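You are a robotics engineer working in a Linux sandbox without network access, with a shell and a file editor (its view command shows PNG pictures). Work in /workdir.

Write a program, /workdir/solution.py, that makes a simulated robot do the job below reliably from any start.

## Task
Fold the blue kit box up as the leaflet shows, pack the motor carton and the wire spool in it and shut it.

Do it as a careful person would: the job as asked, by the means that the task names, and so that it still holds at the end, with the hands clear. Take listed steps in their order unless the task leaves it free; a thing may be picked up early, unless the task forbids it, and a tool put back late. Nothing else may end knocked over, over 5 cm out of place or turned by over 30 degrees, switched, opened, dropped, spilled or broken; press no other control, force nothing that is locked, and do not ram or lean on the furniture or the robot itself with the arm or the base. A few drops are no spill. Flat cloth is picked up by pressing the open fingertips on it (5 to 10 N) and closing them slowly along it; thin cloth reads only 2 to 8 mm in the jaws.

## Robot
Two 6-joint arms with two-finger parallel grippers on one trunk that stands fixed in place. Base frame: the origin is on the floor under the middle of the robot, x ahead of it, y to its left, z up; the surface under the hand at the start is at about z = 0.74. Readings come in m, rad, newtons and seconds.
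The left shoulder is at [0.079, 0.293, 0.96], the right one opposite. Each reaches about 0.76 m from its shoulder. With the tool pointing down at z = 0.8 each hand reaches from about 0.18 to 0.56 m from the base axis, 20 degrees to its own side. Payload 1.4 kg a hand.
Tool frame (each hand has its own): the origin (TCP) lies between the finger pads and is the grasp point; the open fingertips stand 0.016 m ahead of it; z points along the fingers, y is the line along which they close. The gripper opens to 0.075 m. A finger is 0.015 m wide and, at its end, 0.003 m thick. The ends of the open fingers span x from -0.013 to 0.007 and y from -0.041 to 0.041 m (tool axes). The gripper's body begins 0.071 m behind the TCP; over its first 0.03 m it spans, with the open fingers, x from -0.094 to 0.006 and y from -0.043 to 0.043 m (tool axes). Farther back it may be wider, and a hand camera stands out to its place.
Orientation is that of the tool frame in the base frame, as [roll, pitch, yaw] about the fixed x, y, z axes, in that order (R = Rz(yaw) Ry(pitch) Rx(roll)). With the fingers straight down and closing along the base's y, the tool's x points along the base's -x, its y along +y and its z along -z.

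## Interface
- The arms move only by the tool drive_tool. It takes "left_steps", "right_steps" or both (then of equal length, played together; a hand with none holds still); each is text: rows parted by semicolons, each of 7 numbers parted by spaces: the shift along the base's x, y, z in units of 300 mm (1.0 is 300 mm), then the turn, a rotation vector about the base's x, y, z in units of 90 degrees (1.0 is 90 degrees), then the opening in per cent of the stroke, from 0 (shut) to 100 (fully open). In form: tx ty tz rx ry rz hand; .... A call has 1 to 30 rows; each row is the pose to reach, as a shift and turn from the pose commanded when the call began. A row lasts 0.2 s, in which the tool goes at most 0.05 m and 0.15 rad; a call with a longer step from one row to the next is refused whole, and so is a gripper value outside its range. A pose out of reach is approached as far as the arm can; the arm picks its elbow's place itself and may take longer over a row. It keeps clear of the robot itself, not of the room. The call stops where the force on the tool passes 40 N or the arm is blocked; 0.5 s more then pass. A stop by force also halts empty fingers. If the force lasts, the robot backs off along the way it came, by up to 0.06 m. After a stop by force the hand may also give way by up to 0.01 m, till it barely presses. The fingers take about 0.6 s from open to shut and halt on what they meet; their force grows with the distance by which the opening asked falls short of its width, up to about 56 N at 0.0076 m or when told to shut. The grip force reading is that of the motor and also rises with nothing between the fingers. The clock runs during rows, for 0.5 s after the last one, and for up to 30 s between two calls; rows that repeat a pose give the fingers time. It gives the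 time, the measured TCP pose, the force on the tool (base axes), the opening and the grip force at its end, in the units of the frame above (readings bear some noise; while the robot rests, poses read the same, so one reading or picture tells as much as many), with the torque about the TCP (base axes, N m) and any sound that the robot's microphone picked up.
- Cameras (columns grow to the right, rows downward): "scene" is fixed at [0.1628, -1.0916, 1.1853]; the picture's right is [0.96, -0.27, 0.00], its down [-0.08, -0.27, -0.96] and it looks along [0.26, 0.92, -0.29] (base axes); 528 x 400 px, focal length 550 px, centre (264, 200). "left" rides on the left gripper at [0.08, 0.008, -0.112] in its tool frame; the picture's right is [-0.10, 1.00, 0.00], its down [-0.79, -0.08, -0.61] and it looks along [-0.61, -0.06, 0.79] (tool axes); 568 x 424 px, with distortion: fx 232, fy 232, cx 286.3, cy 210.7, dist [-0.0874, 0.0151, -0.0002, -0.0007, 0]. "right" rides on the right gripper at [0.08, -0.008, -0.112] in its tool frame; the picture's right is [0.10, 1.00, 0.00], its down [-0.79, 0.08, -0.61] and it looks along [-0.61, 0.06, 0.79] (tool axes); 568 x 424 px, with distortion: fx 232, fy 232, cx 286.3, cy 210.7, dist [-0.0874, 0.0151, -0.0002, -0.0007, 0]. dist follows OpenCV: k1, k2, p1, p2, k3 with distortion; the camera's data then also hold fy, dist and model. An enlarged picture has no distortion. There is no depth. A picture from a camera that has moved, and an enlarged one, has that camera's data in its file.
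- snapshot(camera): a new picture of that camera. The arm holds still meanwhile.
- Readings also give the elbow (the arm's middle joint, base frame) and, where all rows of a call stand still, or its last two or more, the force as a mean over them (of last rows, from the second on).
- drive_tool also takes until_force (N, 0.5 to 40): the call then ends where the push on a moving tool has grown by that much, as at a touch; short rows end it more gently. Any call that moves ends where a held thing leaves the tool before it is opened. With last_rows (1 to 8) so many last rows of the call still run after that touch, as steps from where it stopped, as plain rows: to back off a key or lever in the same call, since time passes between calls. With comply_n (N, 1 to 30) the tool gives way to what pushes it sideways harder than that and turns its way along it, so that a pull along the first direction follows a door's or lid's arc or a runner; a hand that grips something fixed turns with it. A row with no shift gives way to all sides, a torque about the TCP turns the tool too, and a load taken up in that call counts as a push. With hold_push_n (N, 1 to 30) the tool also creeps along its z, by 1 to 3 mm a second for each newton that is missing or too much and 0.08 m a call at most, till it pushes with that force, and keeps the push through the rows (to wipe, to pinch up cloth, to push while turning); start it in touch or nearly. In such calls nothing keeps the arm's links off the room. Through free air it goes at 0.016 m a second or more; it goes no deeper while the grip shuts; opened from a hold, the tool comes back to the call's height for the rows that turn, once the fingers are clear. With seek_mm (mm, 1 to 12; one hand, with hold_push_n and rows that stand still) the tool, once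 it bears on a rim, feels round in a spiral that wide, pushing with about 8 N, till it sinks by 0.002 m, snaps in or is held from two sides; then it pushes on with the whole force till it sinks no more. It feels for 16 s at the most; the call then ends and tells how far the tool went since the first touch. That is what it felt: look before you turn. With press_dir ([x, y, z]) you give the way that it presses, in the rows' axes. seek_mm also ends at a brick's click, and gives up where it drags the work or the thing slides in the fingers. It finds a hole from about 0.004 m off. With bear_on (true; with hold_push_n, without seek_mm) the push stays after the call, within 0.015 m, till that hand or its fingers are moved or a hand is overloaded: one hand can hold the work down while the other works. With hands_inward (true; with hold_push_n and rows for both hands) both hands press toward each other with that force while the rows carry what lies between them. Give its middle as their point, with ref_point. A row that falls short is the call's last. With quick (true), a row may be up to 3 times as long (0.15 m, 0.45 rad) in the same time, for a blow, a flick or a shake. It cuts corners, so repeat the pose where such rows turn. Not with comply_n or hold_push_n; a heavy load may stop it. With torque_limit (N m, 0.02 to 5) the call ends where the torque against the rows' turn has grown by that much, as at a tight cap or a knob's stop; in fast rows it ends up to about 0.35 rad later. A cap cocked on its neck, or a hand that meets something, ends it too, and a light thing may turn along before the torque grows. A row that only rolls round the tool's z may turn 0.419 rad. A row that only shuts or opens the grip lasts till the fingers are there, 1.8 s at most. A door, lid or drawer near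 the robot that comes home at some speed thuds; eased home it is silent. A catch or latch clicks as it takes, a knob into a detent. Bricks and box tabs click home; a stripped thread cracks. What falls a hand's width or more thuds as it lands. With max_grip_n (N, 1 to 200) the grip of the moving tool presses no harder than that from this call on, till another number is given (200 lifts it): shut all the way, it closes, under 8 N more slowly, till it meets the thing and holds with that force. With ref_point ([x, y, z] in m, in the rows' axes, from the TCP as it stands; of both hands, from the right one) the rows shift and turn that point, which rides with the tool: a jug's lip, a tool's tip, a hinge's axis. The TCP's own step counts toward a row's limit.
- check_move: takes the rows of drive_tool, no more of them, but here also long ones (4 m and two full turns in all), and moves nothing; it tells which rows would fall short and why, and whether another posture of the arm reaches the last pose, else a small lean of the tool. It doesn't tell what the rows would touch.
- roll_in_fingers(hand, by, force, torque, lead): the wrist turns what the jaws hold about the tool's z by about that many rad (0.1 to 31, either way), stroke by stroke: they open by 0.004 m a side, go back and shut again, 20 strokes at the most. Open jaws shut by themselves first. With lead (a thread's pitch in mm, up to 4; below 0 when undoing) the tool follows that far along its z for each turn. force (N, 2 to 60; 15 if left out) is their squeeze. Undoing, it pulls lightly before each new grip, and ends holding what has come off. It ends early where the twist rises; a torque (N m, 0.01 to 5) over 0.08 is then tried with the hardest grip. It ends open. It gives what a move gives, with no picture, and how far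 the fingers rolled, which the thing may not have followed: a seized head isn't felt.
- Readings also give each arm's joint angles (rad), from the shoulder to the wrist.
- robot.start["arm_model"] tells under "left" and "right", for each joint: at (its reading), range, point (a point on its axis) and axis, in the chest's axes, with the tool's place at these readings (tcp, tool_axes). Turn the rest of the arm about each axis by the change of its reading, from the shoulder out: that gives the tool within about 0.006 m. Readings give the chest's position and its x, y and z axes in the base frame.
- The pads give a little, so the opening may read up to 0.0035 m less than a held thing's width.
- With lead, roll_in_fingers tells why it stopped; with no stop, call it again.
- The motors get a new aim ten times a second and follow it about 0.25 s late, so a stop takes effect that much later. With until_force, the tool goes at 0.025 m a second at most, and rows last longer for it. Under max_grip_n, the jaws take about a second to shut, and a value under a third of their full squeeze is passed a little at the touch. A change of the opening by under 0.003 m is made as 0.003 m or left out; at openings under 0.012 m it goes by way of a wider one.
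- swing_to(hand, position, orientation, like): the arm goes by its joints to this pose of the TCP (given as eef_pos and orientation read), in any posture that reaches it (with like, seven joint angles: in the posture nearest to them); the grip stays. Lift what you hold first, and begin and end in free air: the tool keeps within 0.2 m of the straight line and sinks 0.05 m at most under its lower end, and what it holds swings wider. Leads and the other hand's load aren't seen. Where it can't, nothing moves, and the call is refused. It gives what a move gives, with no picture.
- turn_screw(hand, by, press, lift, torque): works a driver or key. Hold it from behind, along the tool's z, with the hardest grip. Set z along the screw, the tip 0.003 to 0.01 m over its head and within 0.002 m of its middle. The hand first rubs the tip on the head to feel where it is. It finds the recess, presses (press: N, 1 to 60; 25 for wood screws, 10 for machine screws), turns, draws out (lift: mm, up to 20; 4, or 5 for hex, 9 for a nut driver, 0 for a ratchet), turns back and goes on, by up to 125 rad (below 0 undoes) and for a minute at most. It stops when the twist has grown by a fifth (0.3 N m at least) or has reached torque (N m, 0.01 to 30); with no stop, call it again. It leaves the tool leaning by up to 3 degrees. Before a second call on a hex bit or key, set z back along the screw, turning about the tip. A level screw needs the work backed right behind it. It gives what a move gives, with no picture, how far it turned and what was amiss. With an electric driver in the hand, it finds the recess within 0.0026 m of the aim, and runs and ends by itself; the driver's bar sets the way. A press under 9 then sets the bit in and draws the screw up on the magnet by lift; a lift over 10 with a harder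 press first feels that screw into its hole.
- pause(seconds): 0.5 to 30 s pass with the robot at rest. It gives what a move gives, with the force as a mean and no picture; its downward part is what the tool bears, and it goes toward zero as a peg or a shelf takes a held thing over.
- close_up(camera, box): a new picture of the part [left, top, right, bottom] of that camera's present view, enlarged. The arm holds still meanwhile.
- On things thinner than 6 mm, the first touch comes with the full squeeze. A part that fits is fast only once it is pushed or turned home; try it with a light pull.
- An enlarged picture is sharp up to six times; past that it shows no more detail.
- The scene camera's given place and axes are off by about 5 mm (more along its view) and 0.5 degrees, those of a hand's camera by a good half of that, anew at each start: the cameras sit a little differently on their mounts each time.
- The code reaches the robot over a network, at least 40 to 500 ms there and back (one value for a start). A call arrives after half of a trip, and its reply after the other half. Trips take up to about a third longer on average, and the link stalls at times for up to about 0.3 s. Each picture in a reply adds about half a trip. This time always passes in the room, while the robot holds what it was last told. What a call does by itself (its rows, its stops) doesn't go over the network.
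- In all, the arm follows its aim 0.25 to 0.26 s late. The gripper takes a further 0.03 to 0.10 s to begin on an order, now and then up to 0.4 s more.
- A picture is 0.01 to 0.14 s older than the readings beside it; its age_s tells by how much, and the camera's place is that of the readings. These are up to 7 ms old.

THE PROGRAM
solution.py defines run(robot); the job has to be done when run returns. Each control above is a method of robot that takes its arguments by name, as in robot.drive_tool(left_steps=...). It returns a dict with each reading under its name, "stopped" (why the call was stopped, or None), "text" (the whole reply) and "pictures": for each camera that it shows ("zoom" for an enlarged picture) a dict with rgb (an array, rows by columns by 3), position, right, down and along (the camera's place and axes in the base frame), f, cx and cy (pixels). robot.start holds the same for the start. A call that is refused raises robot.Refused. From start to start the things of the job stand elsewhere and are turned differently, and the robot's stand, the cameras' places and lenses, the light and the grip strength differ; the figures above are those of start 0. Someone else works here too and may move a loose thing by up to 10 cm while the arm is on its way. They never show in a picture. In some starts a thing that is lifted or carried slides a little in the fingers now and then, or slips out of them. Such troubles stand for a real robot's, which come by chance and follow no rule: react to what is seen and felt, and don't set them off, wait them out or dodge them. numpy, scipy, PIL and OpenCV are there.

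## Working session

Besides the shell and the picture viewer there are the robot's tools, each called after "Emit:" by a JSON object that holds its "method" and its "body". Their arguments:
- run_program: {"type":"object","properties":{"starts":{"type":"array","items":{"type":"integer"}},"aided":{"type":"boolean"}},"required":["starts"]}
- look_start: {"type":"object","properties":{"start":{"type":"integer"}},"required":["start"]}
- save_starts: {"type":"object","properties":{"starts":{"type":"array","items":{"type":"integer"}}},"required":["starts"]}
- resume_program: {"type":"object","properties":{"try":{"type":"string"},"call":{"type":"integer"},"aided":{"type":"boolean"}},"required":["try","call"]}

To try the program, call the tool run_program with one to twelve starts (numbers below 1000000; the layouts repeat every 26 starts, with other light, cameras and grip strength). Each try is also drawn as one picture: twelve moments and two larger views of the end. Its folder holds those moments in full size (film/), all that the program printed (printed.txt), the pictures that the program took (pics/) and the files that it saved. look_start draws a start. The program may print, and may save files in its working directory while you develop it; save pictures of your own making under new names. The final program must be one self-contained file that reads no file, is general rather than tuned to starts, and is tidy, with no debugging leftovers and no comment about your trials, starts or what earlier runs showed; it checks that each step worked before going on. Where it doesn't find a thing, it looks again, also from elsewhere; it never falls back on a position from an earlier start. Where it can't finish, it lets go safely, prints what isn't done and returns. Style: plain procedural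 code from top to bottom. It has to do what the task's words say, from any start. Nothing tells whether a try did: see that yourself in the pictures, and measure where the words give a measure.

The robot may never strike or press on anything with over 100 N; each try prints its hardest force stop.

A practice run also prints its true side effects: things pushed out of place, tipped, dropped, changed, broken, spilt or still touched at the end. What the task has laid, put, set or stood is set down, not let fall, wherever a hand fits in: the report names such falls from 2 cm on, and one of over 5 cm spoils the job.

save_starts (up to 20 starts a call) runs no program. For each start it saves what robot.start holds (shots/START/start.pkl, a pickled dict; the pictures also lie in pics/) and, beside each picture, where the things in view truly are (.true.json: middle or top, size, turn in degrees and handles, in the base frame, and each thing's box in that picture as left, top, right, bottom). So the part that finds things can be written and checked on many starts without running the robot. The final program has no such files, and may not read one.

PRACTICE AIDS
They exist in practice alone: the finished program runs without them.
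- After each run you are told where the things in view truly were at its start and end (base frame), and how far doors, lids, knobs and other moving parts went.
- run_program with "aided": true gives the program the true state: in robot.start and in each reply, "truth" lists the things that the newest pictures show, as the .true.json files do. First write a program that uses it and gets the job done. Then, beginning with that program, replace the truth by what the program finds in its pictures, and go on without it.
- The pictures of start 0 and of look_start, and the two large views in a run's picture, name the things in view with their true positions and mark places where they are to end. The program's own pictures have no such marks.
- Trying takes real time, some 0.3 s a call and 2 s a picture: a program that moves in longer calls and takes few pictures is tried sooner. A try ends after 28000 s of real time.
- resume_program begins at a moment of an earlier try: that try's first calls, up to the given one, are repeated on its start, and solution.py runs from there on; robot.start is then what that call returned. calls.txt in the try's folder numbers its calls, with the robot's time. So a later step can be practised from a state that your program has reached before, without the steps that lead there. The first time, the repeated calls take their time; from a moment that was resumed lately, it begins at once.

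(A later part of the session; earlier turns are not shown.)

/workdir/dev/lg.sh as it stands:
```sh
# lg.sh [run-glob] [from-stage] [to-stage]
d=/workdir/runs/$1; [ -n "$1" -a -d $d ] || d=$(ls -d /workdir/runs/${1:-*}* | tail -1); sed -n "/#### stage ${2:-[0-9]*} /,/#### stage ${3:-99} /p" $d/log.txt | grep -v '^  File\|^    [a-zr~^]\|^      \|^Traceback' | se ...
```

Emit:
{"method": "run_program", "body": {"starts": [0,4,6,7,9,10,17,20], "aided": true}}

```text
start 0: the program ran to its end; ended at 1161 s after 661 calls; force stops 0; side effects: none; picture: runs/086_start0/film.png
truly, at the start (base frame, m): blue kit box middle [0.377, 0.044, 0.741], turned -71.0 degrees; motor carton middle [0.4, 0.309, 0.754], turned -112.0 degrees; blue kit box inside top [0.379, 0.044, 0.743], turned -71.0 degrees; wire spool middle [0.428, -0.218, 0.753], turned -105.0 degrees; blue kit box right front ear middle [0.318, -0.091, 0.741], turned to -0.0 degrees (shut 90.0, open 0.0); blue kit box left side middle [0.341, 0.146, 0.741], turned to 0.0 degrees (shut 90.0, open 0.0); blue kit box left back ear middle [0.433, 0.178, 0.741], turned to 0.0 degrees (shut 90.0, open 0.0); blue kit box right side middle [0.413, -0.058, 0.741], turned to 0.0 degrees (shut 90.0, open 0.0); blue kit box front wall middle [0.285, 0.011, 0.741], turned to -0.0 degrees (shut 90.0, open 0.0); blue kit box wall top middle [0.261, 0.003, 0.741], turned to -0.0 degrees (shut 90.0, open 0.0); blue kit box inner wall middle [0.238, -0.005, 0.741], turned to 0.0 degrees (shut 90.0, open 0.0); blue kit box left front ear middle [0.247, 0.112, 0.741], turned to -0.0 degrees (shut 90.0, open 0.0); blue kit box back wall middle [0.47, 0.076, 0.741], turned to -0.0 degrees (shut 90.0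, open 0.0); blue kit box left lid wing middle [0.528, 0.201, 0.741], turned to 0.0 degrees (shut 90.0, open 0.0); blue kit box right back ear middle [0.505, -0.026, 0.741], turned to 0.0 degrees (shut 90.0, open 0.0); blue kit box lid middle [0.558, 0.107, 0.741], turned to 0.0 degrees (shut 90.0, open 0.0)
truly, at the end (base frame, m): blue kit box middle [0.44, -0.06, 0.741], turned 13.0 degrees; motor carton middle [0.406, -0.058, 0.757], turned -167.0 degrees; blue kit box inside top [0.439, -0.059, 0.743], turned 13.0 degrees; wire spool middle [0.475, -0.055, 0.756], turned -104.0 degrees; blue kit box wall top middle [0.456, -0.132, 0.785], turned to 89.5 degrees (shut 90.0, open 0.0); blue kit box front wall middle [0.457, -0.135, 0.763], turned to 89.3 degrees (shut 90.0, open 0.0); blue kit box inner wall middle [0.456, -0.128, 0.763], turned to 89.5 degrees (shut 90.0, open 0.0); blue kit box lid flap middle [0.455, -0.125, 0.761], turned to 88.1 degrees (shut 90.0, open 0.0); blue kit box left side middle [0.355, -0.08, 0.763], turned to 89.8 degrees (shut 90.0, open 0.0); blue kit box left lid wing middle [0.359, -0.076, 0.765], turned to 87.5 degrees (shut 90.0, open 0.0); blue kit box lid middle [0.439, -0.056, 0.781], turned to 92.2 degrees (shut 90.0, open 0.0); blue kit box left back ear middle [0.363, -0.005, 0.763], turned to 94.6 degrees (shut 90.0, open 0.0); blue kit box back wall middle [0.422, 0.014, 0.763], turned to 90.5 degrees (shut 90.0, open 0.0); blue kit box right back ear middle [0.484, 0.025, 0.763], turned to 89.9 degrees (shut 90.0, open 0.0); blue kit box right lid wing middle [0.52, -0.039, 0.765], turned to 87.5 degrees (shut 90.0, open 0.0); blue kit box right side middle [0.524, -0.04, 0.763], turned to 89.4 degrees (shut 90.0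, open 0.0)
truly, parts that move: blue kit box right front ear turns from 90 (shut) to 0 (open) degrees: -0 at the start, -28.5 to 158.4 on the way, 89.5 at the end; blue kit box left side turns from 90 (shut) to 0 (open) degrees: 0 at the start, -0.1 to 144.6 on the way, 89.8 at the end; blue kit box left back ear turns from 90 (shut) to 0 (open) degrees: 0 at the start, -23.6 to 163.5 on the way, 94.6 at the end; blue kit box right side turns from 90 (shut) to 0 (open) degrees: 0 at the start, -0.1 to 146.9 on the way, 89.4 at the end; blue kit box front wall turns from 90 (shut) to 0 (open) degrees: -0 at the start, -0 to 90.8 on the way, 89.3 at the end; blue kit box wall top turns from 90 (shut) to 0 (open) degrees: -0 at the start, -0 to 91.2 on the way, 89.5 at the end; blue kit box inner wall turns from 90 (shut) to 0 (open) degrees: 0 at the start, 0 to 128.2 on the way, 89.5 at the end; blue kit box left front ear turns from 90 (shut) to 0 (open) degrees: -0 at the start, -23.6 to 157.9 on the way, 89.5 at the end
end 24 calls 661 retries ['7 x2', '8 x2']

start 4: the program ran to its end; ended at 427 s after 234 calls; force stops 0; side effects: none; picture: runs/086_start4/film.png
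truly, at the start (base frame, m): blue kit box middle [0.439, -0.001, 0.741], turned -75.0 degrees; motor carton middle [0.482, 0.248, 0.754], turned 3.0 degrees; blue kit box inside top [0.441, 0.0, 0.743], turned -75.0 degrees; wire spool middle [0.476, -0.208, 0.753], turned -82.0 degrees; blue kit box right front ear middle [0.371, -0.131, 0.741], turned to -0.0 degrees (shut 90.0, open 0.0); blue kit box right side middle [0.468, -0.105, 0.741], turned to 0.0 degrees (shut 90.0, open 0.0); blue kit box wall top middle [0.321, -0.033, 0.741], turned to -0.0 degrees (shut 90.0, open 0.0); blue kit box inner wall middle [0.297, -0.04, 0.741], turned to 0.0 degrees (shut 90.0, open 0.0); blue kit box front wall middle [0.345, -0.027, 0.741], turned to -0.0 degrees (shut 90.0, open 0.0); blue kit box right back ear middle [0.562, -0.079, 0.741], turned to 0.0 degrees (shut 90.0, open 0.0); blue kit box left front ear middle [0.314, 0.077, 0.741], turned to -0.0 degrees (shut 90.0, open 0.0); blue kit box back wall middle [0.534, 0.025, 0.741], turned to -0.0 degrees (shut 90.0, open 0.0); blue kit box left side middle [0.411, 0.103, 0.741], turned to 0.0 degrees (shut 90.0, open 0.0); blue kit box right lid wing middle [0.652, -0.045, 0.741], turned to 0.0 degrees (shut 90.0, open 0.0); blue kit box left back ear middle [0.505, 0.129, 0.741], turned to 0.0 degrees (shut 90.0, open 0.0); blue kit box lid middle [0.624, 0.049, 0.741], turned to 0.0 degrees (shut 90.0, open 0.0)
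truly, at the end (base frame, m): blue kit box middle [0.401, -0.005, 0.741], turned -88.0 degrees; motor carton middle [0.463, 0.399, 0.754], turned 13.0 degrees; blue kit box inside top [0.403, -0.005, 0.743], turned -88.0 degrees; wire spool middle [0.456, -0.369, 0.753], turned -107.0 degrees; blue kit box right front ear middle [0.305, -0.103, 0.763], turned to -12.7 degrees (shut 90.0, open 0.0); blue kit box left front ear middle [0.297, 0.088, 0.76], turned to 1.0 degrees (shut 90.0, open 0.0); blue kit box left side middle [0.397, 0.092, 0.76], turned to 58.8 degrees (shut 90.0, open 0.0); blue kit box right side middle [0.405, -0.093, 0.763], turned to 86.5 degrees (shut 90.0, open 0.0); blue kit box left back ear middle [0.495, 0.096, 0.76], turned to 0.1 degrees (shut 90.0, open 0.0); blue kit box right back ear middle [0.502, -0.095, 0.763], turned to -12.7 degrees (shut 90.0, open 0.0); blue kit box front wall middle [0.303, -0.009, 0.742], turned to 0.4 degrees (shut 90.0, open 0.0); blue kit box wall top middle [0.278, -0.01, 0.742], turned to -0.0 degrees (shut 90.0, open 0.0); blue kit box inner wall middle [0.254, -0.011, 0.742], turned to -0.0 degrees (shut 90.0, open 0.0); blue kit box left lid wing middle [0.591, 0.1, 0.742], turned to 1.3 degrees (shut 90.0, open 0.0); blue kit box right lid wing middle [0.599, -0.096, 0.742], turned to 0.0 degrees (shut 90.0, open 0.0); blue kit box back wall middle [0.499, -0.001, 0.742], turned to 0.1 degrees (shut 90.0, open 0.0)
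truly, parts that move: blue kit box right front ear turns from 90 (shut) to 0 (open) degrees: -0 at the start, -29.4 to 0.2 on the way, -12.7 at the end; blue kit box right side turns from 90 (shut) to 0 (open) degrees: 0 at the start, -0.1 to 147.1 on the way, 86.5 at the end; blue kit box wall top turns from 90 (shut) to 0 (open) degrees: -0 at the start, -0 to -0 on the way, -0 at the end; blue kit box inner wall turns from 90 (shut) to 0 (open) degrees: 0 at the start, 0 to 0 on the way, -0 at the end; blue kit box front wall turns from 90 (shut) to 0 (open) degrees: -0 at the start, -0 to 1.1 on the way, 0.4 at the end; blue kit box right back ear turns from 90 (shut) to 0 (open) degrees: 0 at the start, -29.4 to 0 on the way, -12.7 at the end; blue kit box left front ear turns from 90 (shut) to 0 (open) degrees: -0 at the start, -0 to 1.2 on the way, 1 at the end; blue kit box back wall turns from 90 (shut) to 0 (open) degrees: -0 at the start, -0.3 to 7.9 on the way, 0.1 at the end
FAILED stage 7 square the right side call 234
end 7 calls 234 retries ['7 x3']

start 6: the program ran to its end; ended at 1177 s after 661 calls; force stops 0; side effects: none; picture: runs/086_start6/film.png
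truly, at the start (base frame, m): blue kit box middle [0.428, 0.018, 0.741], turned -131.0 degrees; motor carton middle [0.409, 0.288, 0.754], turned -87.0 degrees; blue kit box inside top [0.43, 0.017, 0.743], turned -131.0 degrees; wire spool middle [0.449, -0.225, 0.753], turned -73.0 degrees; blue kit box inner wall middle [0.317, 0.114, 0.741], turned to 0.0 degrees (shut 90.0, open 0.0); blue kit box wall top middle [0.335, 0.098, 0.741], turned to -0.0 degrees (shut 90.0, open 0.0); blue kit box front wall middle [0.354, 0.082, 0.741], turned to -0.0 degrees (shut 90.0, open 0.0); blue kit box left front ear middle [0.423, 0.165, 0.741], turned to -0.0 degrees (shut 90.0, open 0.0); blue kit box right front ear middle [0.282, 0.002, 0.741], turned to -0.0 degrees (shut 90.0, open 0.0); blue kit box left side middle [0.499, 0.1, 0.741], turned to 0.0 degrees (shut 90.0, open 0.0); blue kit box right side middle [0.358, -0.064, 0.741], turned to 0.0 degrees (shut 90.0, open 0.0); blue kit box back wall middle [0.503, -0.046, 0.741], turned to -0.0 degrees (shut 90.0, open 0.0); blue kit box left back ear middle [0.573, 0.036, 0.741], turned to 0.0 degrees (shut 90.0, open 0.0); blue kit box right back ear middle [0.432, -0.128, 0.741], turned to 0.0 degrees (shut 90.0, open 0.0); blue kit box right lid wing middle [0.511, -0.183, 0.741], turned to 0.0 degrees (shut 90.0, open 0.0); blue kit box lid middle [0.573, -0.107, 0.741], turned to 0.0 degrees (shut 90.0, open 0.0)
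truly, at the end (base frame, m): blue kit box middle [0.413, -0.059, 0.741], turned 13.0 degrees; motor carton middle [0.382, -0.057, 0.757], turned 14.0 degrees; blue kit box inside top [0.413, -0.058, 0.743], turned 13.0 degrees; wire spool middle [0.447, -0.055, 0.756], turned -69.0 degrees; blue kit box wall top middle [0.429, -0.131, 0.784], turned to 92.7 degrees (shut 90.0, open 0.0); blue kit box front wall middle [0.43, -0.134, 0.763], turned to 89.3 degrees (shut 90.0, open 0.0); blue kit box lid flap middle [0.427, -0.123, 0.771], turned to 87.5 degrees (shut 90.0, open 0.0); blue kit box inner wall middle [0.428, -0.127, 0.763], turned to 86.4 degrees (shut 90.0, open 0.0); blue kit box left side middle [0.329, -0.078, 0.763], turned to 90.3 degrees (shut 90.0, open 0.0); blue kit box left lid wing middle [0.331, -0.073, 0.77], turned to 87.6 degrees (shut 90.0, open 0.0); blue kit box lid middle [0.411, -0.052, 0.786], turned to 91.7 degrees (shut 90.0, open 0.0); blue kit box back wall middle [0.396, 0.017, 0.763], turned to 87.0 degrees (shut 90.0, open 0.0); blue kit box left back ear middle [0.337, -0.001, 0.763], turned to 90.1 degrees (shut 90.0, open 0.0); blue kit box right back ear middle [0.458, 0.026, 0.763], turned to 89.3 degrees (shut 90.0, open 0.0); blue kit box right lid wing middle [0.493, -0.037, 0.77], turned to 87.4 degrees (shut 90.0, open 0.0); blue kit box right side middle [0.498, -0.04, 0.763], turned to 89.7 degrees (shut 90.0, open 0.0)
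truly, parts that move: blue kit box inner wall turns from 90 (shut) to 0 (open) degrees: 0 at the start, 0 to 125.9 on the way, 86.4 at the end; blue kit box wall top turns from 90 (shut) to 0 (open) degrees: -0 at the start, -0 to 94.4 on the way, 92.7 at the end; blue kit box front wall turns from 90 (shut) to 0 (open) degrees: -0 at the start, -0 to 94 on the way, 89.3 at the end; blue kit box left front ear turns from 90 (shut) to 0 (open) degrees: -0 at the start, -30.3 to 156.6 on the way, 89.6 at the end; blue kit box right front ear turns from 90 (shut) to 0 (open) degrees: -0 at the start, -17.7 to 111.5 on the way, 89.5 at the end; blue kit box left side turns from 90 (shut) to 0 (open) degrees: 0 at the start, -0.1 to 147.3 on the way, 90.3 at the end; blue kit box right side turns from 90 (shut) to 0 (open) degrees: 0 at the start, -0.1 to 142.5 on the way, 89.7 at the end; blue kit box back wall turns from 90 (shut) to 0 (open) degrees: -0 at the start, -1.3 to 90.6 on the way, 87 at the end
end 24 calls 661 retries ['8 x2']

start 7: the program ran to its end; ended at 1102 s after 661 calls; force stops 0; side effects: none; picture: runs/086_start7/film.png
truly, at the start (base frame, m): blue kit box middle [0.44, 0.012, 0.741], turned -129.0 degrees; motor carton middle [0.393, 0.336, 0.754], turned -130.0 degrees; blue kit box inside top [0.441, 0.011, 0.743], turned -129.0 degrees; wire spool middle [0.396, -0.21, 0.753], turned -113.0 degrees; blue kit box right side middle [0.371, -0.072, 0.741], turned to 0.0 degrees (shut 90.0, open 0.0); blue kit box right front ear middle [0.294, -0.008, 0.741], turned to -0.0 degrees (shut 90.0, open 0.0); blue kit box right back ear middle [0.447, -0.133, 0.741], turned to 0.0 degrees (shut 90.0, open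 0.0); blue kit box front wall middle [0.364, 0.074, 0.741], turned to -0.0 degrees (shut 90.0, open 0.0); blue kit box back wall middle [0.516, -0.05, 0.741], turned to -0.0 degrees (shut 90.0, open 0.0); blue kit box right lid wing middle [0.528, -0.187, 0.741], turned to 0.0 degrees (shut 90.0, open 0.0); blue kit box wall top middle [0.344, 0.09, 0.741], turned to -0.0 degrees (shut 90.0, open 0.0); blue kit box inner wall middle [0.326, 0.106, 0.741], turned to 0.0 degrees (shut 90.0, open 0.0); blue kit box lid middle [0.588, -0.109, 0.741], turned to 0.0 degrees (shut 90.0, open 0.0); blue kit box left side middle [0.508, 0.096, 0.741], turned to 0.0 degrees (shut 90.0, open 0.0); blue kit box left front ear middle [0.431, 0.159, 0.741], turned to -0.0 degrees (shut 90.0, open 0.0); blue kit box left back ear middle [0.584, 0.034, 0.741], turned to 0.0 degrees (shut 90.0, open 0.0)
truly, at the end (base frame, m): blue kit box middle [0.415, -0.001, 0.742], turned -1.0 degrees; motor carton middle [0.453, 0.408, 0.754], turned -164.0 degrees; blue kit box inside top [0.415, 0.001, 0.743], turned -1.0 degrees; wire spool middle [0.458, -0.37, 0.753], turned -140.0 degrees; blue kit box lid flap middle [0.421, 0.279, 0.742], turned to 0.0 degrees (shut 90.0, open 0.0); blue kit box left lid wing middle [0.321, 0.195, 0.742], turned to 0.7 degrees (shut 90.0, open 0.0); blue kit box lid middle [0.419, 0.19, 0.742], turned to 0.0 degrees (shut 90.0, open 0.0); blue kit box wall top middle [0.413, -0.104, 0.779], turned to 40.7 degrees (shut 90.0, open 0.0); blue kit box left back ear middle [0.324, 0.098, 0.763], turned to -12.0 degrees (shut 90.0, open 0.0); blue kit box inner wall middle [0.413, -0.083, 0.787], turned to 74.3 degrees (shut 90.0, open 0.0); blue kit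 box left front ear middle [0.352, -0.074, 0.765], turned to 87.3 degrees (shut 90.0, open 0.0); blue kit box front wall middle [0.413, -0.091, 0.759], turned to 52.4 degrees (shut 90.0, open 0.0); blue kit box right lid wing middle [0.517, 0.191, 0.742], turned to 0.0 degrees (shut 90.0, open 0.0); blue kit box back wall middle [0.417, 0.097, 0.742], turned to -0.0 degrees (shut 90.0, open 0.0); blue kit box right back ear middle [0.508, 0.094, 0.763], turned to -5.4 degrees (shut 90.0, open 0.0); blue kit box left side middle [0.327, 0.001, 0.763], turned to 86.6 degrees (shut 90.0, open 0.0)
truly, parts that move: blue kit box right side turns from 90 (shut) to 0 (open) degrees: 0 at the start, -0.2 to 142.9 on the way, 84.3 at the end; blue kit box right front ear turns from 90 (shut) to 0 (open) degrees: -0 at the start, -18.9 to 158.1 on the way, 85.6 at the end; blue kit box right back ear turns from 90 (shut) to 0 (open) degrees: 0 at the start, -18.9 to 0 on the way, -5.4 at the end; blue kit box front wall turns from 90 (shut) to 0 (open) degrees: -0 at the start, -0 to 90.7 on the way, 52.4 at the end; blue kit box back wall turns from 90 (shut) to 0 (open) degrees: -0 at the start, -1.2 to 5.4 on the way, -0 at the end; blue kit box right lid wing turns from 90 (shut) to 0 (open) degrees: 0 at the start, 0 to 0 on the way, 0 at the end; blue kit box wall top turns from 90 (shut) to 0 (open) degrees: -0 at the start, -0 to 70.7 on the way, 40.7 at the end; blue kit box inner wall turns from 90 (shut) to 0 (open) degrees: 0 at the start, 0 to 127.2 on the way, 74.3 at the end
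FAILED stage 13 roll the front wall over and lock it call 661
end 13 calls 661 retries ['7 x2', '8 x2', '13 x3']

start 9: the program ran to its end; ended at 754 s after 468 calls; force stops 0; side effects: kit box front is still touched; kit box inner is still touched; picture: runs/086_start9/film.png
truly, at the start (base frame, m): blue kit box middle [0.446, 0.015, 0.741], turned -114.0 degrees; motor carton middle [0.407, 0.324, 0.754], turned 102.0 degrees; blue kit box inside top [0.447, 0.014, 0.743], turned -114.0 degrees; wire spool middle [0.463, -0.21, 0.753], turned -115.0 degrees; blue kit box left front ear middle [0.399, 0.154, 0.741], turned to -0.0 degrees (shut 90.0, open 0.0); blue kit box inner wall middle [0.311, 0.076, 0.741], turned to 0.0 degrees (shut 90.0, open 0.0); blue kit box wall top middle [0.333, 0.066, 0.741], turned to -0.0 degrees (shut 90.0, open 0.0); blue kit box front wall middle [0.356, 0.055, 0.741], turned to -0.0 degrees (shut 90.0, open 0.0); blue kit box right front ear middle [0.31, -0.042, 0.741], turned to -0.0 degrees (shut 90.0, open 0.0); blue kit box left side middle [0.49, 0.113, 0.741], turned to 0.0 degrees (shut 90.0, open 0.0); blue kit box right side middle [0.401, -0.084, 0.741], turned to 0.0 degrees (shut 90.0, open 0.0); blue kit box left back ear middle [0.579, 0.072, 0.741], turned to 0.0 degrees (shut 90.0, open 0.0); blue kit box back wall middle [0.535, -0.026, 0.741], turned to -0.0 degrees (shut 90.0, open 0.0); blue kit box right back ear middle [0.49, -0.124, 0.741], turned to 0.0 degrees (shut 90.0, open 0.0); blue kit box left lid wing middle [0.663, 0.024, 0.741], turned to 0.0 degrees (shut 90.0, open 0.0); blue kit box lid middle [0.62, -0.065, 0.741], turned to 0.0 degrees (shut 90.0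, open 0.0)
truly, at the end (base frame, m): blue kit box middle [0.407, -0.02, 0.741], turned -1.0 degrees; motor carton middle [0.453, 0.394, 0.754], turned -167.0 degrees; blue kit box inside top [0.407, -0.018, 0.743], turned -1.0 degrees; wire spool middle [0.439, -0.37, 0.753], turned -138.0 degrees; blue kit box inner wall middle [0.406, -0.089, 0.767], turned to 115.6 degrees (shut 90.0, open 0.0); blue kit box front wall middle [0.406, -0.097, 0.763], turned to 90.1 degrees (shut 90.0, open 0.0); blue kit box wall top middle [0.406, -0.093, 0.786], turned to 59.3 degrees (shut 90.0, open 0.0); blue kit box left side middle [0.32, -0.019, 0.763], turned to 87.6 degrees (shut 90.0, open 0.0); blue kit box right side middle [0.495, -0.021, 0.763], turned to 87.6 degrees (shut 90.0, open 0.0); blue kit box left back ear middle [0.317, 0.078, 0.763], turned to -10.8 degrees (shut 90.0, open 0.0); blue kit box right back ear middle [0.496, 0.077, 0.763], turned to -0.5 degrees (shut 90.0, open 0.0); blue kit box back wall middle [0.408, 0.078, 0.742], turned to 0.0 degrees (shut 90.0, open 0.0); blue kit box left lid wing middle [0.311, 0.175, 0.742], turned to 1.0 degrees (shut 90.0, open 0.0); blue kit box lid middle [0.41, 0.171, 0.742], turned to -0.0 degrees (shut 90.0, open 0.0); blue kit box right lid wing middle [0.508, 0.173, 0.742], turned to 0.1 degrees (shut 90.0, open 0.0); blue kit box lid flap middle [0.411, 0.26, 0.741], turned to 0.0 degrees (shut 90.0, open 0.0)
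truly, parts that move: blue kit box left front ear turns from 90 (shut) to 0 (open) degrees: -0 at the start, -27.9 to 155.5 on the way, 89.8 at the end; blue kit box inner wall turns from 90 (shut) to 0 (open) degrees: 0 at the start, 0 to 126.7 on the way, 115.6 at the end; blue kit box wall top turns from 90 (shut) to 0 (open) degrees: -0 at the start, -0 to 71.7 on the way, 59.3 at the end; blue kit box front wall turns from 90 (shut) to 0 (open) degrees: -0 at the start, -0 to 91.1 on the way, 90.1 at the end; blue kit box right front ear turns from 90 (shut) to 0 (open) degrees: -0 at the start, -14.7 to 158 on the way, 89.8 at the end; blue kit box left side turns from 90 (shut) to 0 (open) degrees: 0 at the start, -0.1 to 146.3 on the way, 87.6 at the end; blue kit box right side turns from 90 (shut) to 0 (open) degrees: 0 at the start, -0.1 to 141.4 on the way, 87.6 at the end; blue kit box left back ear turns from 90 (shut) to 0 (open) degrees: 0 at the start, -27.9 to 0.2 on the way, -10.8 at the end
stage 13 Refused('it found no way there; nothing moved')
FAILED stage 13 roll the front wall over and lock it call 468
end 13 calls 468 retries ['8 x2', '13 x2']

start 10: the program ran to its end; ended at 1286 s after 637 calls; force stops 0; side effects: none; picture: runs/086_start10/film.png
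truly, at the start (base frame, m): blue kit box middle [0.42, -0.142, 0.741], turned -94.0 degrees; motor carton middle [0.47, 0.102, 0.754], turned -177.0 degrees; blue kit box inside top [0.422, -0.142, 0.743], turned -94.0 degrees; wire spool middle [0.467, -0.365, 0.753], turned -71.0 degrees; blue kit box right front ear middle [0.313, -0.243, 0.741], turned to -0.0 degrees (shut 90.0, open 0.0); blue kit box right side middle [0.413, -0.25, 0.741], turned to 0.0 degrees (shut 90.0, open 0.0); blue kit box front wall middle [0.322, -0.136, 0.741], turned to -0.0 degrees (shut 90.0, open 0.0); blue kit box wall top middle [0.297, -0.134, 0.741], turned to -0.0 degrees (shut 90.0, open 0.0); blue kit box inner wall middle [0.273, -0.132, 0.741], turned to 0.0 degrees (shut 90.0, open 0.0); blue kit box right back ear middle [0.51, -0.257, 0.741], turned to 0.0 degrees (shut 90.0, open 0.0); blue kit box left front ear middle [0.328, -0.028, 0.741], turned to -0.0 degrees (shut 90.0, open 0.0); blue kit box back wall middle [0.518, -0.149, 0.741], turned to -0.0 degrees (shut 90.0, open 0.0); blue kit box left side middle [0.428, -0.034, 0.741], turned to 0.0 degrees (shut 90.0, open 0.0); blue kit box left back ear middle [0.525, -0.041, 0.741], turned to 0.0 degrees (shut 90.0, open 0.0); blue kit box right lid wing middle [0.607, -0.254, 0.741], turned to 0.0 degrees (shut 90.0, open 0.0); blue kit box lid middle [0.611, -0.155, 0.741], turned to 0.0 degrees (shut 90.0, open 0.0)
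truly, at the end (base frame, m): blue kit box middle [0.424, 0.014, 0.742], turned 1.0 degrees; motor carton middle [0.445, 0.405, 0.754], turned -161.0 degrees; blue kit box inside top [0.424, 0.015, 0.743], turned 1.0 degrees; wire spool middle [0.467, -0.365, 0.753], turned -71.0 degrees; blue kit box lid flap middle [0.418, 0.293, 0.742], turned to 0.0 degrees (shut 90.0, open 0.0); blue kit box left lid wing middle [0.322, 0.205, 0.742], turned to 0.6 degrees (shut 90.0, open 0.0); blue kit box lid middle [0.42, 0.205, 0.742], turned to 0.0 degrees (shut 90.0, open 0.0); blue kit box left back ear middle [0.329, 0.108, 0.763], turned to -13.7 degrees (shut 90.0, open 0.0); blue kit box wall top middle [0.427, -0.089, 0.779], turned to 42.9 degrees (shut 90.0, open 0.0); blue kit box inner wall middle [0.426, -0.067, 0.786], turned to 74.7 degrees (shut 90.0, open 0.0); blue kit box right lid wing middle [0.518, 0.21, 0.742], turned to 0.0 degrees (shut 90.0, open 0.0); blue kit box left front ear middle [0.366, -0.062, 0.764], turned to 87.5 degrees (shut 90.0, open 0.0); blue kit box back wall middle [0.422, 0.112, 0.742], turned to -0.0 degrees (shut 90.0, open 0.0); blue kit box front wall middle [0.427, -0.076, 0.759], turned to 52.7 degrees (shut 90.0, open 0.0); blue kit box right back ear middle [0.513, 0.113, 0.763], turned to -6.9 degrees (shut 90.0, open 0.0); blue kit box left side middle [0.337, 0.012, 0.763], turned to 87.2 degrees (shut 90.0, open 0.0)
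truly, parts that move: blue kit box right front ear turns from 90 (shut) to 0 (open) degrees: -0 at the start, -21.1 to 157.5 on the way, 85.4 at the end; blue kit box right side turns from 90 (shut) to 0 (open) degrees: 0 at the start, -0.1 to 143.7 on the way, 85.6 at the end; blue kit box front wall turns from 90 (shut) to 0 (open) degrees: -0 at the start, -0 to 90.7 on the way, 52.7 at the end; blue kit box wall top turns from 90 (shut) to 0 (open) degrees: -0 at the start, -0 to 75.2 on the way, 42.9 at the end; blue kit box inner wall turns from 90 (shut) to 0 (open) degrees: 0 at the start, 0 to 127.9 on the way, 74.7 at the end; blue kit box right back ear turns from 90 (shut) to 0 (open) degrees: 0 at the start, -21.1 to 0.1 on the way, -6.9 at the end; blue kit box left front ear turns from 90 (shut) to 0 (open) degrees: -0 at the start, -32.2 to 156.5 on the way, 87.5 at the end; blue kit box back wall turns from 90 (shut) to 0 (open) degrees: -0 at the start, -1.1 to 8.8 on the way, -0 at the end
FAILED stage 13 roll the front wall over and lock it call 637
end 13 calls 637 retries ['7 x2', '8 x2', '13 x3']

start 17: the program ran to its end; ended at 534 s after 281 calls; force stops 0; side effects: none; picture: runs/086_start17/film.png
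truly, at the start (base frame, m): blue kit box middle [0.487, 0.084, 0.741], turned -56.0 degrees; motor carton middle [0.502, 0.322, 0.754], turned 161.0 degrees; blue kit box inside top [0.489, 0.085, 0.743], turned -56.0 degrees; wire spool middle [0.477, -0.214, 0.753], turned -116.0 degrees; blue kit box left side middle [0.427, 0.174, 0.741], turned to 0.0 degrees (shut 90.0, open 0.0)
truly, at the end (base frame, m): blue kit box middle [0.402, 0.002, 0.741], turned -85.0 degrees; motor carton middle [0.454, 0.411, 0.754], turned -164.0 degrees; blue kit box inside top [0.404, 0.002, 0.743], turned -85.0 degrees; wire spool middle [0.458, -0.366, 0.753], turned -139.0 degrees; blue kit box right front ear middle [0.31, -0.099, 0.763], turned to -9.9 degrees (shut 90.0, open 0.0); blue kit box left side middle [0.394, 0.099, 0.76], turned to 58.5 degrees (shut 90.0, open 0.0); blue kit box left front ear middle [0.294, 0.09, 0.76], turned to 0.6 degrees (shut 90.0, open 0.0); blue kit box right side middle [0.409, -0.086, 0.763], turned to 85.6 degrees (shut 90.0, open 0.0); blue kit box left back ear middle [0.491, 0.107, 0.76], turned to 0.4 degrees (shut 90.0, open 0.0); blue kit box right back ear middle [0.507, -0.082, 0.763], turned to -9.9 degrees (shut 90.0, open 0.0); blue kit box front wall middle [0.304, -0.007, 0.742], turned to 0.4 degrees (shut 90.0, open 0.0); blue kit box wall top middle [0.279, -0.009, 0.742], turned to -0.0 degrees (shut 90.0, open 0.0); blue kit box inner wall middle [0.255, -0.011, 0.742], turned to -0.0 degrees (shut 90.0, open 0.0); blue kit box left lid wing middle [0.587, 0.116, 0.742], turned to 1.3 degrees (shut 90.0, open 0.0); blue kit box back wall middle [0.5, 0.01, 0.742], turned to 0.1 degrees (shut 90.0, open 0.0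); blue kit box right lid wing middle [0.604, -0.08, 0.742], turned to 0.0 degrees (shut 90.0, open 0.0)
truly, parts that move: blue kit box left side turns from 90 (shut) to 0 (open) degrees: 0 at the start, -0.1 to 103.9 on the way, 58.5 at the end; blue kit box left front ear turns from 90 (shut) to 0 (open) degrees: -0 at the start, -0 to 0.6 on the way, 0.6 at the end; blue kit box left back ear turns from 90 (shut) to 0 (open) degrees: 0 at the start, 0 to 0.4 on the way, 0.4 at the end; blue kit box left lid wing turns from 90 (shut) to 0 (open) degrees: 0 at the start, 0 to 1.7 on the way, 1.3 at the end; blue kit box front wall turns from 90 (shut) to 0 (open) degrees: -0 at the start, -0 to 0.7 on the way, 0.4 at the end; blue kit box back wall turns from 90 (shut) to 0 (open) degrees: -0 at the start, -0.2 to 4.9 on the way, 0.1 at the end; blue kit box wall top turns from 90 (shut) to 0 (open) degrees: -0 at the start, -0 to -0 on the way, -0 at the end; blue kit box inner wall turns from 90 (shut) to 0 (open) degrees: 0 at the start, 0 to 0 on the way, -0 at the end
FAILED stage 7 square the right side call 281
end 7 calls 281 retries ['7 x3']

start 20: the program ran to its end; ended at 1132 s after 655 calls; force stops 0; side effects: none; picture: runs/086_start20/film.png
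truly, at the start (base frame, m): blue kit box middle [0.454, -0.061, 0.741], turned -107.0 degrees; motor carton middle [0.532, 0.224, 0.754], turned 119.0 degrees; blue kit box inside top [0.456, -0.061, 0.743], turned -107.0 degrees; wire spool middle [0.53, -0.323, 0.753], turned -78.0 degrees; blue kit box left front ear middle [0.389, 0.071, 0.741], turned to -0.0 degrees (shut 90.0, open 0.0)
truly, at the end (base frame, m): blue kit box middle [0.431, -0.063, 0.741], turned 13.0 degrees; motor carton middle [0.394, -0.061, 0.757], turned -167.0 degrees; blue kit box inside top [0.43, -0.062, 0.743], turned 13.0 degrees; wire spool middle [0.465, -0.057, 0.756], turned -55.0 degrees; blue kit box wall top middle [0.447, -0.135, 0.784], turned to 92.1 degrees (shut 90.0, open 0.0); blue kit box front wall middle [0.448, -0.138, 0.763], turned to 89.3 degrees (shut 90.0, open 0.0); blue kit box lid flap middle [0.445, -0.127, 0.769], turned to 87.9 degrees (shut 90.0, open 0.0); blue kit box inner wall middle [0.446, -0.131, 0.763], turned to 87.0 degrees (shut 90.0, open 0.0); blue kit box left side middle [0.347, -0.082, 0.763], turned to 91.0 degrees (shut 90.0, open 0.0); blue kit box left lid wing middle [0.349, -0.078, 0.769], turned to 87.8 degrees (shut 90.0, open 0.0); blue kit box lid middle [0.429, -0.057, 0.785], turned to 91.6 degrees (shut 90.0, open 0.0); blue kit box left back ear middle [0.355, -0.007, 0.762], turned to 94.2 degrees (shut 90.0, open 0.0); blue kit box back wall middle [0.414, 0.012, 0.763], turned to 87.7 degrees (shut 90.0, open 0.0); blue kit box right back ear middle [0.475, 0.021, 0.763], turned to 91.9 degrees (shut 90.0, open 0.0); blue kit box right lid wing middle [0.511, -0.041, 0.769], turned to 87.6 degrees (shut 90.0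, open 0.0); blue kit box right side middle [0.515, -0.044, 0.763], turned to 90.2 degrees (shut 90.0, open 0.0)
truly, parts that move: blue kit box left front ear turns from 90 (shut) to 0 (open) degrees: -0 at the start, -28.1 to 157.9 on the way, 89.6 at the end; blue kit box left side turns from 90 (shut) to 0 (open) degrees: 0 at the start, -0.1 to 146.8 on the way, 91 at the end; blue kit box inner wall turns from 90 (shut) to 0 (open) degrees: -0 at the start, -0 to 128.9 on the way, 87 at the end; blue kit box wall top turns from 90 (shut) to 0 (open) degrees: -0 at the start, -0 to 93.8 on the way, 92.1 at the end; blue kit box front wall turns from 90 (shut) to 0 (open) degrees: -0 at the start, -0 to 90.7 on the way, 89.3 at the end; blue kit box left back ear turns from 90 (shut) to 0 (open) degrees: 0 at the start, -28 to 164.3 on the way, 94.2 at the end; blue kit box right side turns from 90 (shut) to 0 (open) degrees: 0 at the start, -0.1 to 146.6 on the way, 90.2 at the end; blue kit box right front ear turns from 90 (shut) to 0 (open) degrees: -0 at the start, -27.9 to 158 on the way, 89.5 at the end
end 24 calls 655 retries ['7 x2', '8 x2']
```

```bash
cd /workdir; sh dev/lg.sh 086_start4 7 8 | head -24;  for r in 086_start4 086_start17 086_start0 086_start6 086_start20; do echo == $r; sh dev/lg.sh $r 7 9 | grep "LOOK\|###\|sR=8\|sL=8\|sR=7\|sL=7" | cut -c1-140; done
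```

```text
#### stage 7 square the right side call 169 top -0.0 time 295.0 real 170
 170 r travel -75 -292 150 > -76 -293 148  
 171 l travel -62 87 106 > -62 89 107  
LOOK 172 l 267/0.92 ok [393.4 -5.3 2.3] err [ 0.3 -0. 0.7] sR 61/61 cpu1.4
 173 l travel 10 40 78 > 8 38 78  
 174 l 10 40 11 > 9 40 13 F1,-1,2 g0  
 175 l 10 40 3 > 4 46 2 F0,-1,14 g0  
 176 r travel -69 -82 106 > -69 -84 108  
LOOK 177 r 200/0.87 ok [393.2 -5.3 2.3] err [ 0. -0. 0.7] cpu0.2
 178 r travel 0 -133 86 > -2 -130 86  
 179 r 0 -129 34 > 2 -130 36 F1,-0,1 g0  
 180 r 0 -70 32 > -0 -83 35 F-2,-4,1 g0  sR=98 
 181 r 0 -64 29 > -0 -70 27 F-1,-3,3 g0  sR=125 
 182 r 0 -61 25 > -1 -63 21 F-1,-7,7 g0  feR=-12 sR=140 beR=-12 
 183 r 0 -107 89 > -2 -106 86 F2,1,-2 g0  feR=-1 sR=81 beR=-1 
 184 r travel -75 -292 150 > -75 -291 149  
 185 l 4 46 85 > 0 46 81 F-0,0,-2 g0  
 186 l travel -63 87 106 > -62 89 105  
LOOK 187 l 257/0.93 ok [393.7 -4.7 2.3] err [0.6 0.6 0.7] sR 81/81 cpu1.4
 188 l -63 89 115 > -64 89 113 F1,0,-0 g0  
 189 l travel -51 307 150 > -51 306 147  
 190 r -75 -291 159 > -76 -292 156 F-2,1,-0 g0  
#### again 7 call 190
 191 l travel -63 87 106 > -60 89 109  
== 086_start4
#### stage 7 square the right side call 169 top -0.0 time 295.0 real 170
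LOOK 172 l 267/0.92 ok [393.4 -5.3 2.3] err [ 0.3 -0. 0.7] sR 61/61 cpu1.4
LOOK 177 r 200/0.87 ok [393.2 -5.3 2.3] err [ 0. -0. 0.7] cpu0.2
 183 r 0 -107 89 > -2 -106 86 F2,1,-2 g0  feR=-1 sR=81 beR=-1 
LOOK 187 l 257/0.93 ok [393.7 -4.7 2.3] err [0.6 0.6 0.7] sR 81/81 cpu1.4
#### again 7 call 190
LOOK 192 l 259/0.93 ok [393.6 -4.1 2.4] err [0.4 1.2 0.8] sR 81/81 cpu1.2
LOOK 198 r 151/0.83 ok [393.3 -2. 2.4] err [0.1 3.2 0.8] sL 64/59 cpu0.2
 204 r 0 -107 89 > -3 -107 84 F-4,-1,-1 g0 box(-0,-2,-1,t0) feR=-13 sR=86 beR=-13 
LOOK 208 l 229/0.75 ok [393.4 -4.7 2.2] err [ 0.2 -0.5 0.6] feR -1/-13 sR 16/86 beR -2/-13 cpu1.3
#### again 7 call 211
LOOK 213 l 235/0.76 ok [393.3 -4.4 2.3] err [ 0.1 -0.2 0.7] feR -1/-13 sR 16/86 beR -1/-13 cpu1.3
LOOK 219 r 155/0.54 36/0.19? ok [393. -4.8 2.2] err [-0.2 -0.6 0.6] feR -1/-13 sR 16/86 beR -1/-13 cpu0.3
 225 r 0 -107 89 > -1 -106 85 F-1,0,-0 g0  feR=-13 sR=86 beR=-13 
LOOK 229 l 233/0.76? 234/0.76? FAILED [393. -4.8 2.2] err [-0.2 -0.6 0.6] feR -1/-13 sR 85/86 beR -1/-13 cpu2.9
LOOK 231 l 240/0.59 236/0.59 ok [393.4 -4.3 2.3] err [ 0.2 -0.1 0.7] feR -0/-13 sR 47/86 beR -1/-13 cpu2.3
#### end 7 call 234 time 426.8 real 249
== 086_start17
#### stage 7 square the right side call 217 top -0.0 time 399.1 real 215
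LOOK 220 l 277/0.96 ok [399.8 -5.9 4.2] err [-0.6 0.2 -0.4] sR 55/61 cpu1.3
LOOK 226 r 181/0.85 ok [400. -5.2 4.4] err [-0.4 0.8 -0.3] cpu0.2
 232 r 0 -107 89 > -3 -106 86 F0,0,-2 g0  sR=81 feR=-1 beR=-1 
LOOK 236 l 258/0.97 ok [400.2 -6.7 4.1] err [-0.2 -0.6 -0.5] sR 81/81 cpu1.4
#### again 7 call 239
LOOK 241 l 257/0.96 ok [399.9 -6.6 4.1] err [-0.5 -0.5 -0.5] sR 81/81 cpu1.4
LOOK 247 r 151/0.87 ok [400.2 -4.5 4.6] err [-0.2 1.6 -0.1] cpu0.2
 253 r 0 -107 89 > -3 -106 86 F2,1,-1 g0  sR=86 feR=-10 beR=-10 
LOOK 257 l 254/0.80 ok [400. -6. 4.2] err [-0.3 -0.9 -0.4] sR 19/86 feR -2/-10 beR 2/-10 cpu1.3
#### again 7 call 260
LOOK 262 l 260/0.80 ok [400.1 -5.7 4.2] err [-0.3 -0.6 -0.4] sR 18/86 feR -2/-10 beR 4/-10 cpu1.0
LOOK 268 r 134/0.51 24/0.10? ok [399.9 -5.4 4.3] err [-0.5 -0.3 -0.3] sR 18/86 feR -2/-10 beR 4/-10 cpu0.5
 274 r 0 -107 89 > -3 -106 85 F-1,1,-2 g0  sR=86 feR=-10 beR=-10 
LOOK 278 l 263/0.82 ok [400.1 -5.9 4.2] err [-0.3 -0.8 -0.4] sR 19/86 feR -2/-10 beR 8/-10 cpu1.3
#### end 7 call 281 time 533.4 real 291
== 086_start0
#### stage 7 square the right side call 186 top -0.0 time 288.1 real 173
LOOK 189 l 261/0.90 ok [389.2 -0.8 2.8] err [-1. 0.7 0.3] sR 59/59 cpu1.2
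LOOK 195 r 196/0.86 ok [389.2 -0.6 2.8] err [-0.9 0.8 0.3] cpu0.2
 201 r 0 -107 89 > -2 -106 84 F-4,-1,-1 g0  feR=-1 sR=81 beR=-1 
LOOK 205 l 256/0.92 ok [388.5 -1.3 2.7] err [-0.6 0.2 0.1] sR 81/81 cpu1.2
#### again 7 call 208
LOOK 210 l 251/0.90 ok [388.7 -1.1 2.8] err [-0.5 0.4 0.2] sR 81/81 cpu1.3
LOOK 215 r 135/0.85 ok [388.8 -0.2 2.9] err [-0.4 1.3 0.3] cpu0.2
 221 r 0 -107 89 > -3 -105 85 F1,-0,-2 g0  feR=-12 sR=86 beR=-12 
LOOK 225 l 217/0.71? 218/0.71? FAILED [388.8 -0.2 2.9] err [-0.4 0.3 0.3] feR -1/-12 sR 85/86 beR -2/-12 cpu2.0
LOOK 227 l 179/0.46? 163/0.40? FAILED [388.8 -0.2 2.9] err [-0.4 0.3 0.3] feR -1/-12 sR 85/86 beR -2/-12 cpu2.6
LOOK 229 l 213/0.66 212/0.66 ok [388.7 -0.9 2.9] err [-0.4 -0.4 0.3] feR -1/-12 sR 87/86 beR -2/-12 cpu2.9
#### stage 8 square the left side call 229 top -0.0 time 366.1 real 225
LOOK 232 r 196/0.88 ok [388.3 0.1 2.8] err [-0.8 0.6 0.3] feR -1/-12 sL 58/58 beR -2/-12 cpu1.4
LOOK 238 l 188/0.77 ok [388.5 -0.4 2.8] err [-0.6 0. 0.2] feR -1/-12 beR -2/-12 cpu0.2
 244 l 0 107 89 > -3 107 85 F1,-1,-1 g0  sL=80 beL=-1 feL=-1 
LOOK 248 r 187/0.90 ok [388.8 0. 2.9] err [-0.3 0.5 0.3] feR -1/-12 sL 81/80 beR -2/-12 cpu1.2
#### again 8 call 251
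LOOK 253 r 186/0.89 ok [390. -1.4 2.7] err [ 0.9 -0.9 0.1] feR -1/-12 sL 80/80 beR -2/-12 cpu1.3
LOOK 258 l 116/0.68 40/0.24? ok [388.4 -0.5 2.9] err [-0.8 -0. 0.4] feR -1/-12 beR -2/-12 cpu0.3
 264 l 0 107 89 > -3 107 84 F0,-1,-0 g0  sL=85 beL=-9 feL=-9 
LOOK 268 r 168/0.81 ok [388.6 0.1 3. ] err [-0.5 1.6 0.5] feR -1/-12 sL 86/85 beL -2/-9 feL -3/-9 beR -2/-12 cpu1.0
#### stage 9 fold the left front ear in call 268 top -0.0 time 436.6 real 270
== 086_start6
#### stage 7 square the right side call 195 top -0.0 time 311.8 real 183
LOOK 198 l 269/0.90 ok [377.8 -1.6 -4. ] err [ 0.6 0.9 -0.1] sR 56/59 cpu1.3
LOOK 203 r 242/0.91 ok [377.5 -1.7 -3.9] err [ 0.3 0.8 -0.1] cpu0.2
 209 r 0 -107 89 > -1 -107 85 F1,0,-1 g0  feR=-5 sR=82 beR=-5 
LOOK 213 l 258/0.93 ok [376.7 -2.3 -4.2] err [-0.5 -0.8 -0.4] sR 83/82 beR -1/-5 cpu1.3
#### stage 8 square the left side call 213 top -0.0 time 345.7 real 201
LOOK 216 r 234/0.94 ok [377.3 -1.7 -4. ] err [ 0.1 -0.2 -0.1] sL 56/58 beR -1/-5 cpu1.2
LOOK 221 l 210/0.91 ok [376.8 -2.1 -4.2] err [-0.5 -0.6 -0.3] beR -1/-5 cpu0.2
 227 l 0 107 89 > -1 107 86 F-0,-0,-1 g0  feL=-1 sL=81 beL=-1 
LOOK 231 r 214/0.92 ok [377.9 -1.3 -3.9] err [ 0.7 0.2 -0.1] sL 82/81 beR -1/-5 cpu1.2
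#### again 8 call 234
LOOK 236 r 217/0.92 ok [377.8 -1.7 -3.9] err [ 0.6 -0.2 -0.1] sL 81/81 beR -1/-5 cpu1.4
LOOK 242 l 180/0.93 ok [377. -4.1 -4.7] err [-0.3 -2.6 -0.8] beR -1/-5 cpu0.2
 248 l 0 107 89 > -2 107 85 F4,0,-1 g0 box(0,3,1,t0) feL=-13 sL=87 beL=-13 
LOOK 252 r 183/0.79 ok [377.8 -1.6 -4. ] err [ 0.6 -0.1 -0.1] feL -3/-13 sL 87/87 beL -1/-13 beR -1/-5 cpu1.2
#### stage 9 fold the left front ear in call 252 top -0.0 time 417.9 real 246
== 086_start20
#### stage 7 square the right side call 198 top -0.0 time 298.3 real 178
LOOK 201 l 270/0.94 ok [386.2 -4.3 -1.7] err [ 0.6 -0.7 -0.3] sR 62/61 cpu1.4
LOOK 207 r 212/0.93 ok [385.7 -3.5 -1.5] err [ 0.1 0.1 -0.1] cpu0.2
 213 r 0 -107 89 > -1 -106 86 F2,2,-0 g0  sR=81 feR=-1 beR=-1 
LOOK 217 l 256/0.94 ok [386. -4.8 -1.7] err [-0.5 -1.2 -0.3] sR 82/81 cpu1.0
#### again 7 call 220
LOOK 222 l 255/0.94 ok [386.3 -4.1 -1.6] err [-0.2 -0.5 -0.2] sR 82/81 cpu1.0
LOOK 228 r 149/0.93 ok [385.8 -3.9 -1.6] err [-0.8 -0.3 -0.2] cpu0.2
 234 r 0 -107 89 > -1 -105 86 F0,1,-0 g0  sR=86 feR=-11 beR=-11 
LOOK 238 l 226/0.82 ok [386.4 -4.5 -1.7] err [-0.1 -0.9 -0.3] sR 87/86 feR -2/-11 beR -3/-11 cpu1.0
#### stage 8 square the left side call 238 top -0.0 time 367.6 real 218
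LOOK 241 r 246/0.85 ok [386.1 -3.2 -1.7] err [-0.4 0.4 -0.3] sL 59/58 feR -1/-11 beR -3/-11 cpu1.4
LOOK 247 l 181/0.79 ok [386.7 -4.3 -1.6] err [ 0.2 -0.7 -0.3] feR -1/-11 beR -3/-11 cpu0.2
 253 l 0 107 89 > -1 105 84 F-1,-0,-1 g0  feL=-1 sL=80 beL=-1 
LOOK 257 r 228/0.85 ok [385.9 -3.3 -1.5] err [-0.6 0.3 -0.1] sL 81/80 feR -1/-11 beR -3/-11 cpu1.4
#### again 8 call 260
LOOK 262 r 225/0.84 ok [385.9 -4.1 -1.6] err [-0.6 -0.5 -0.2] sL 80/80 feR -0/-11 beR -3/-11 cpu1.3
LOOK 268 l 140/0.75 ok [387.3 -6.3 -1.6] err [ 0.7 -2.7 -0.2] feR -1/-11 beR -3/-11 cpu0.2
 274 l 0 107 89 > -1 107 85 F1,-1,0 g0 box(-1,2,0,t0) feL=-12 sL=86 beL=-12 
LOOK 278 r 206/0.74 ok [386.6 -3. -1.4] err [ 0. 1.5 -0. ] feL -2/-12 sL 87/86 beL -2/-12 feR -1/-11 beR -3/-11 cpu1.3
#### stage 9 fold the left front ear in call 278 top -0.0 time 439.0 real 266
```

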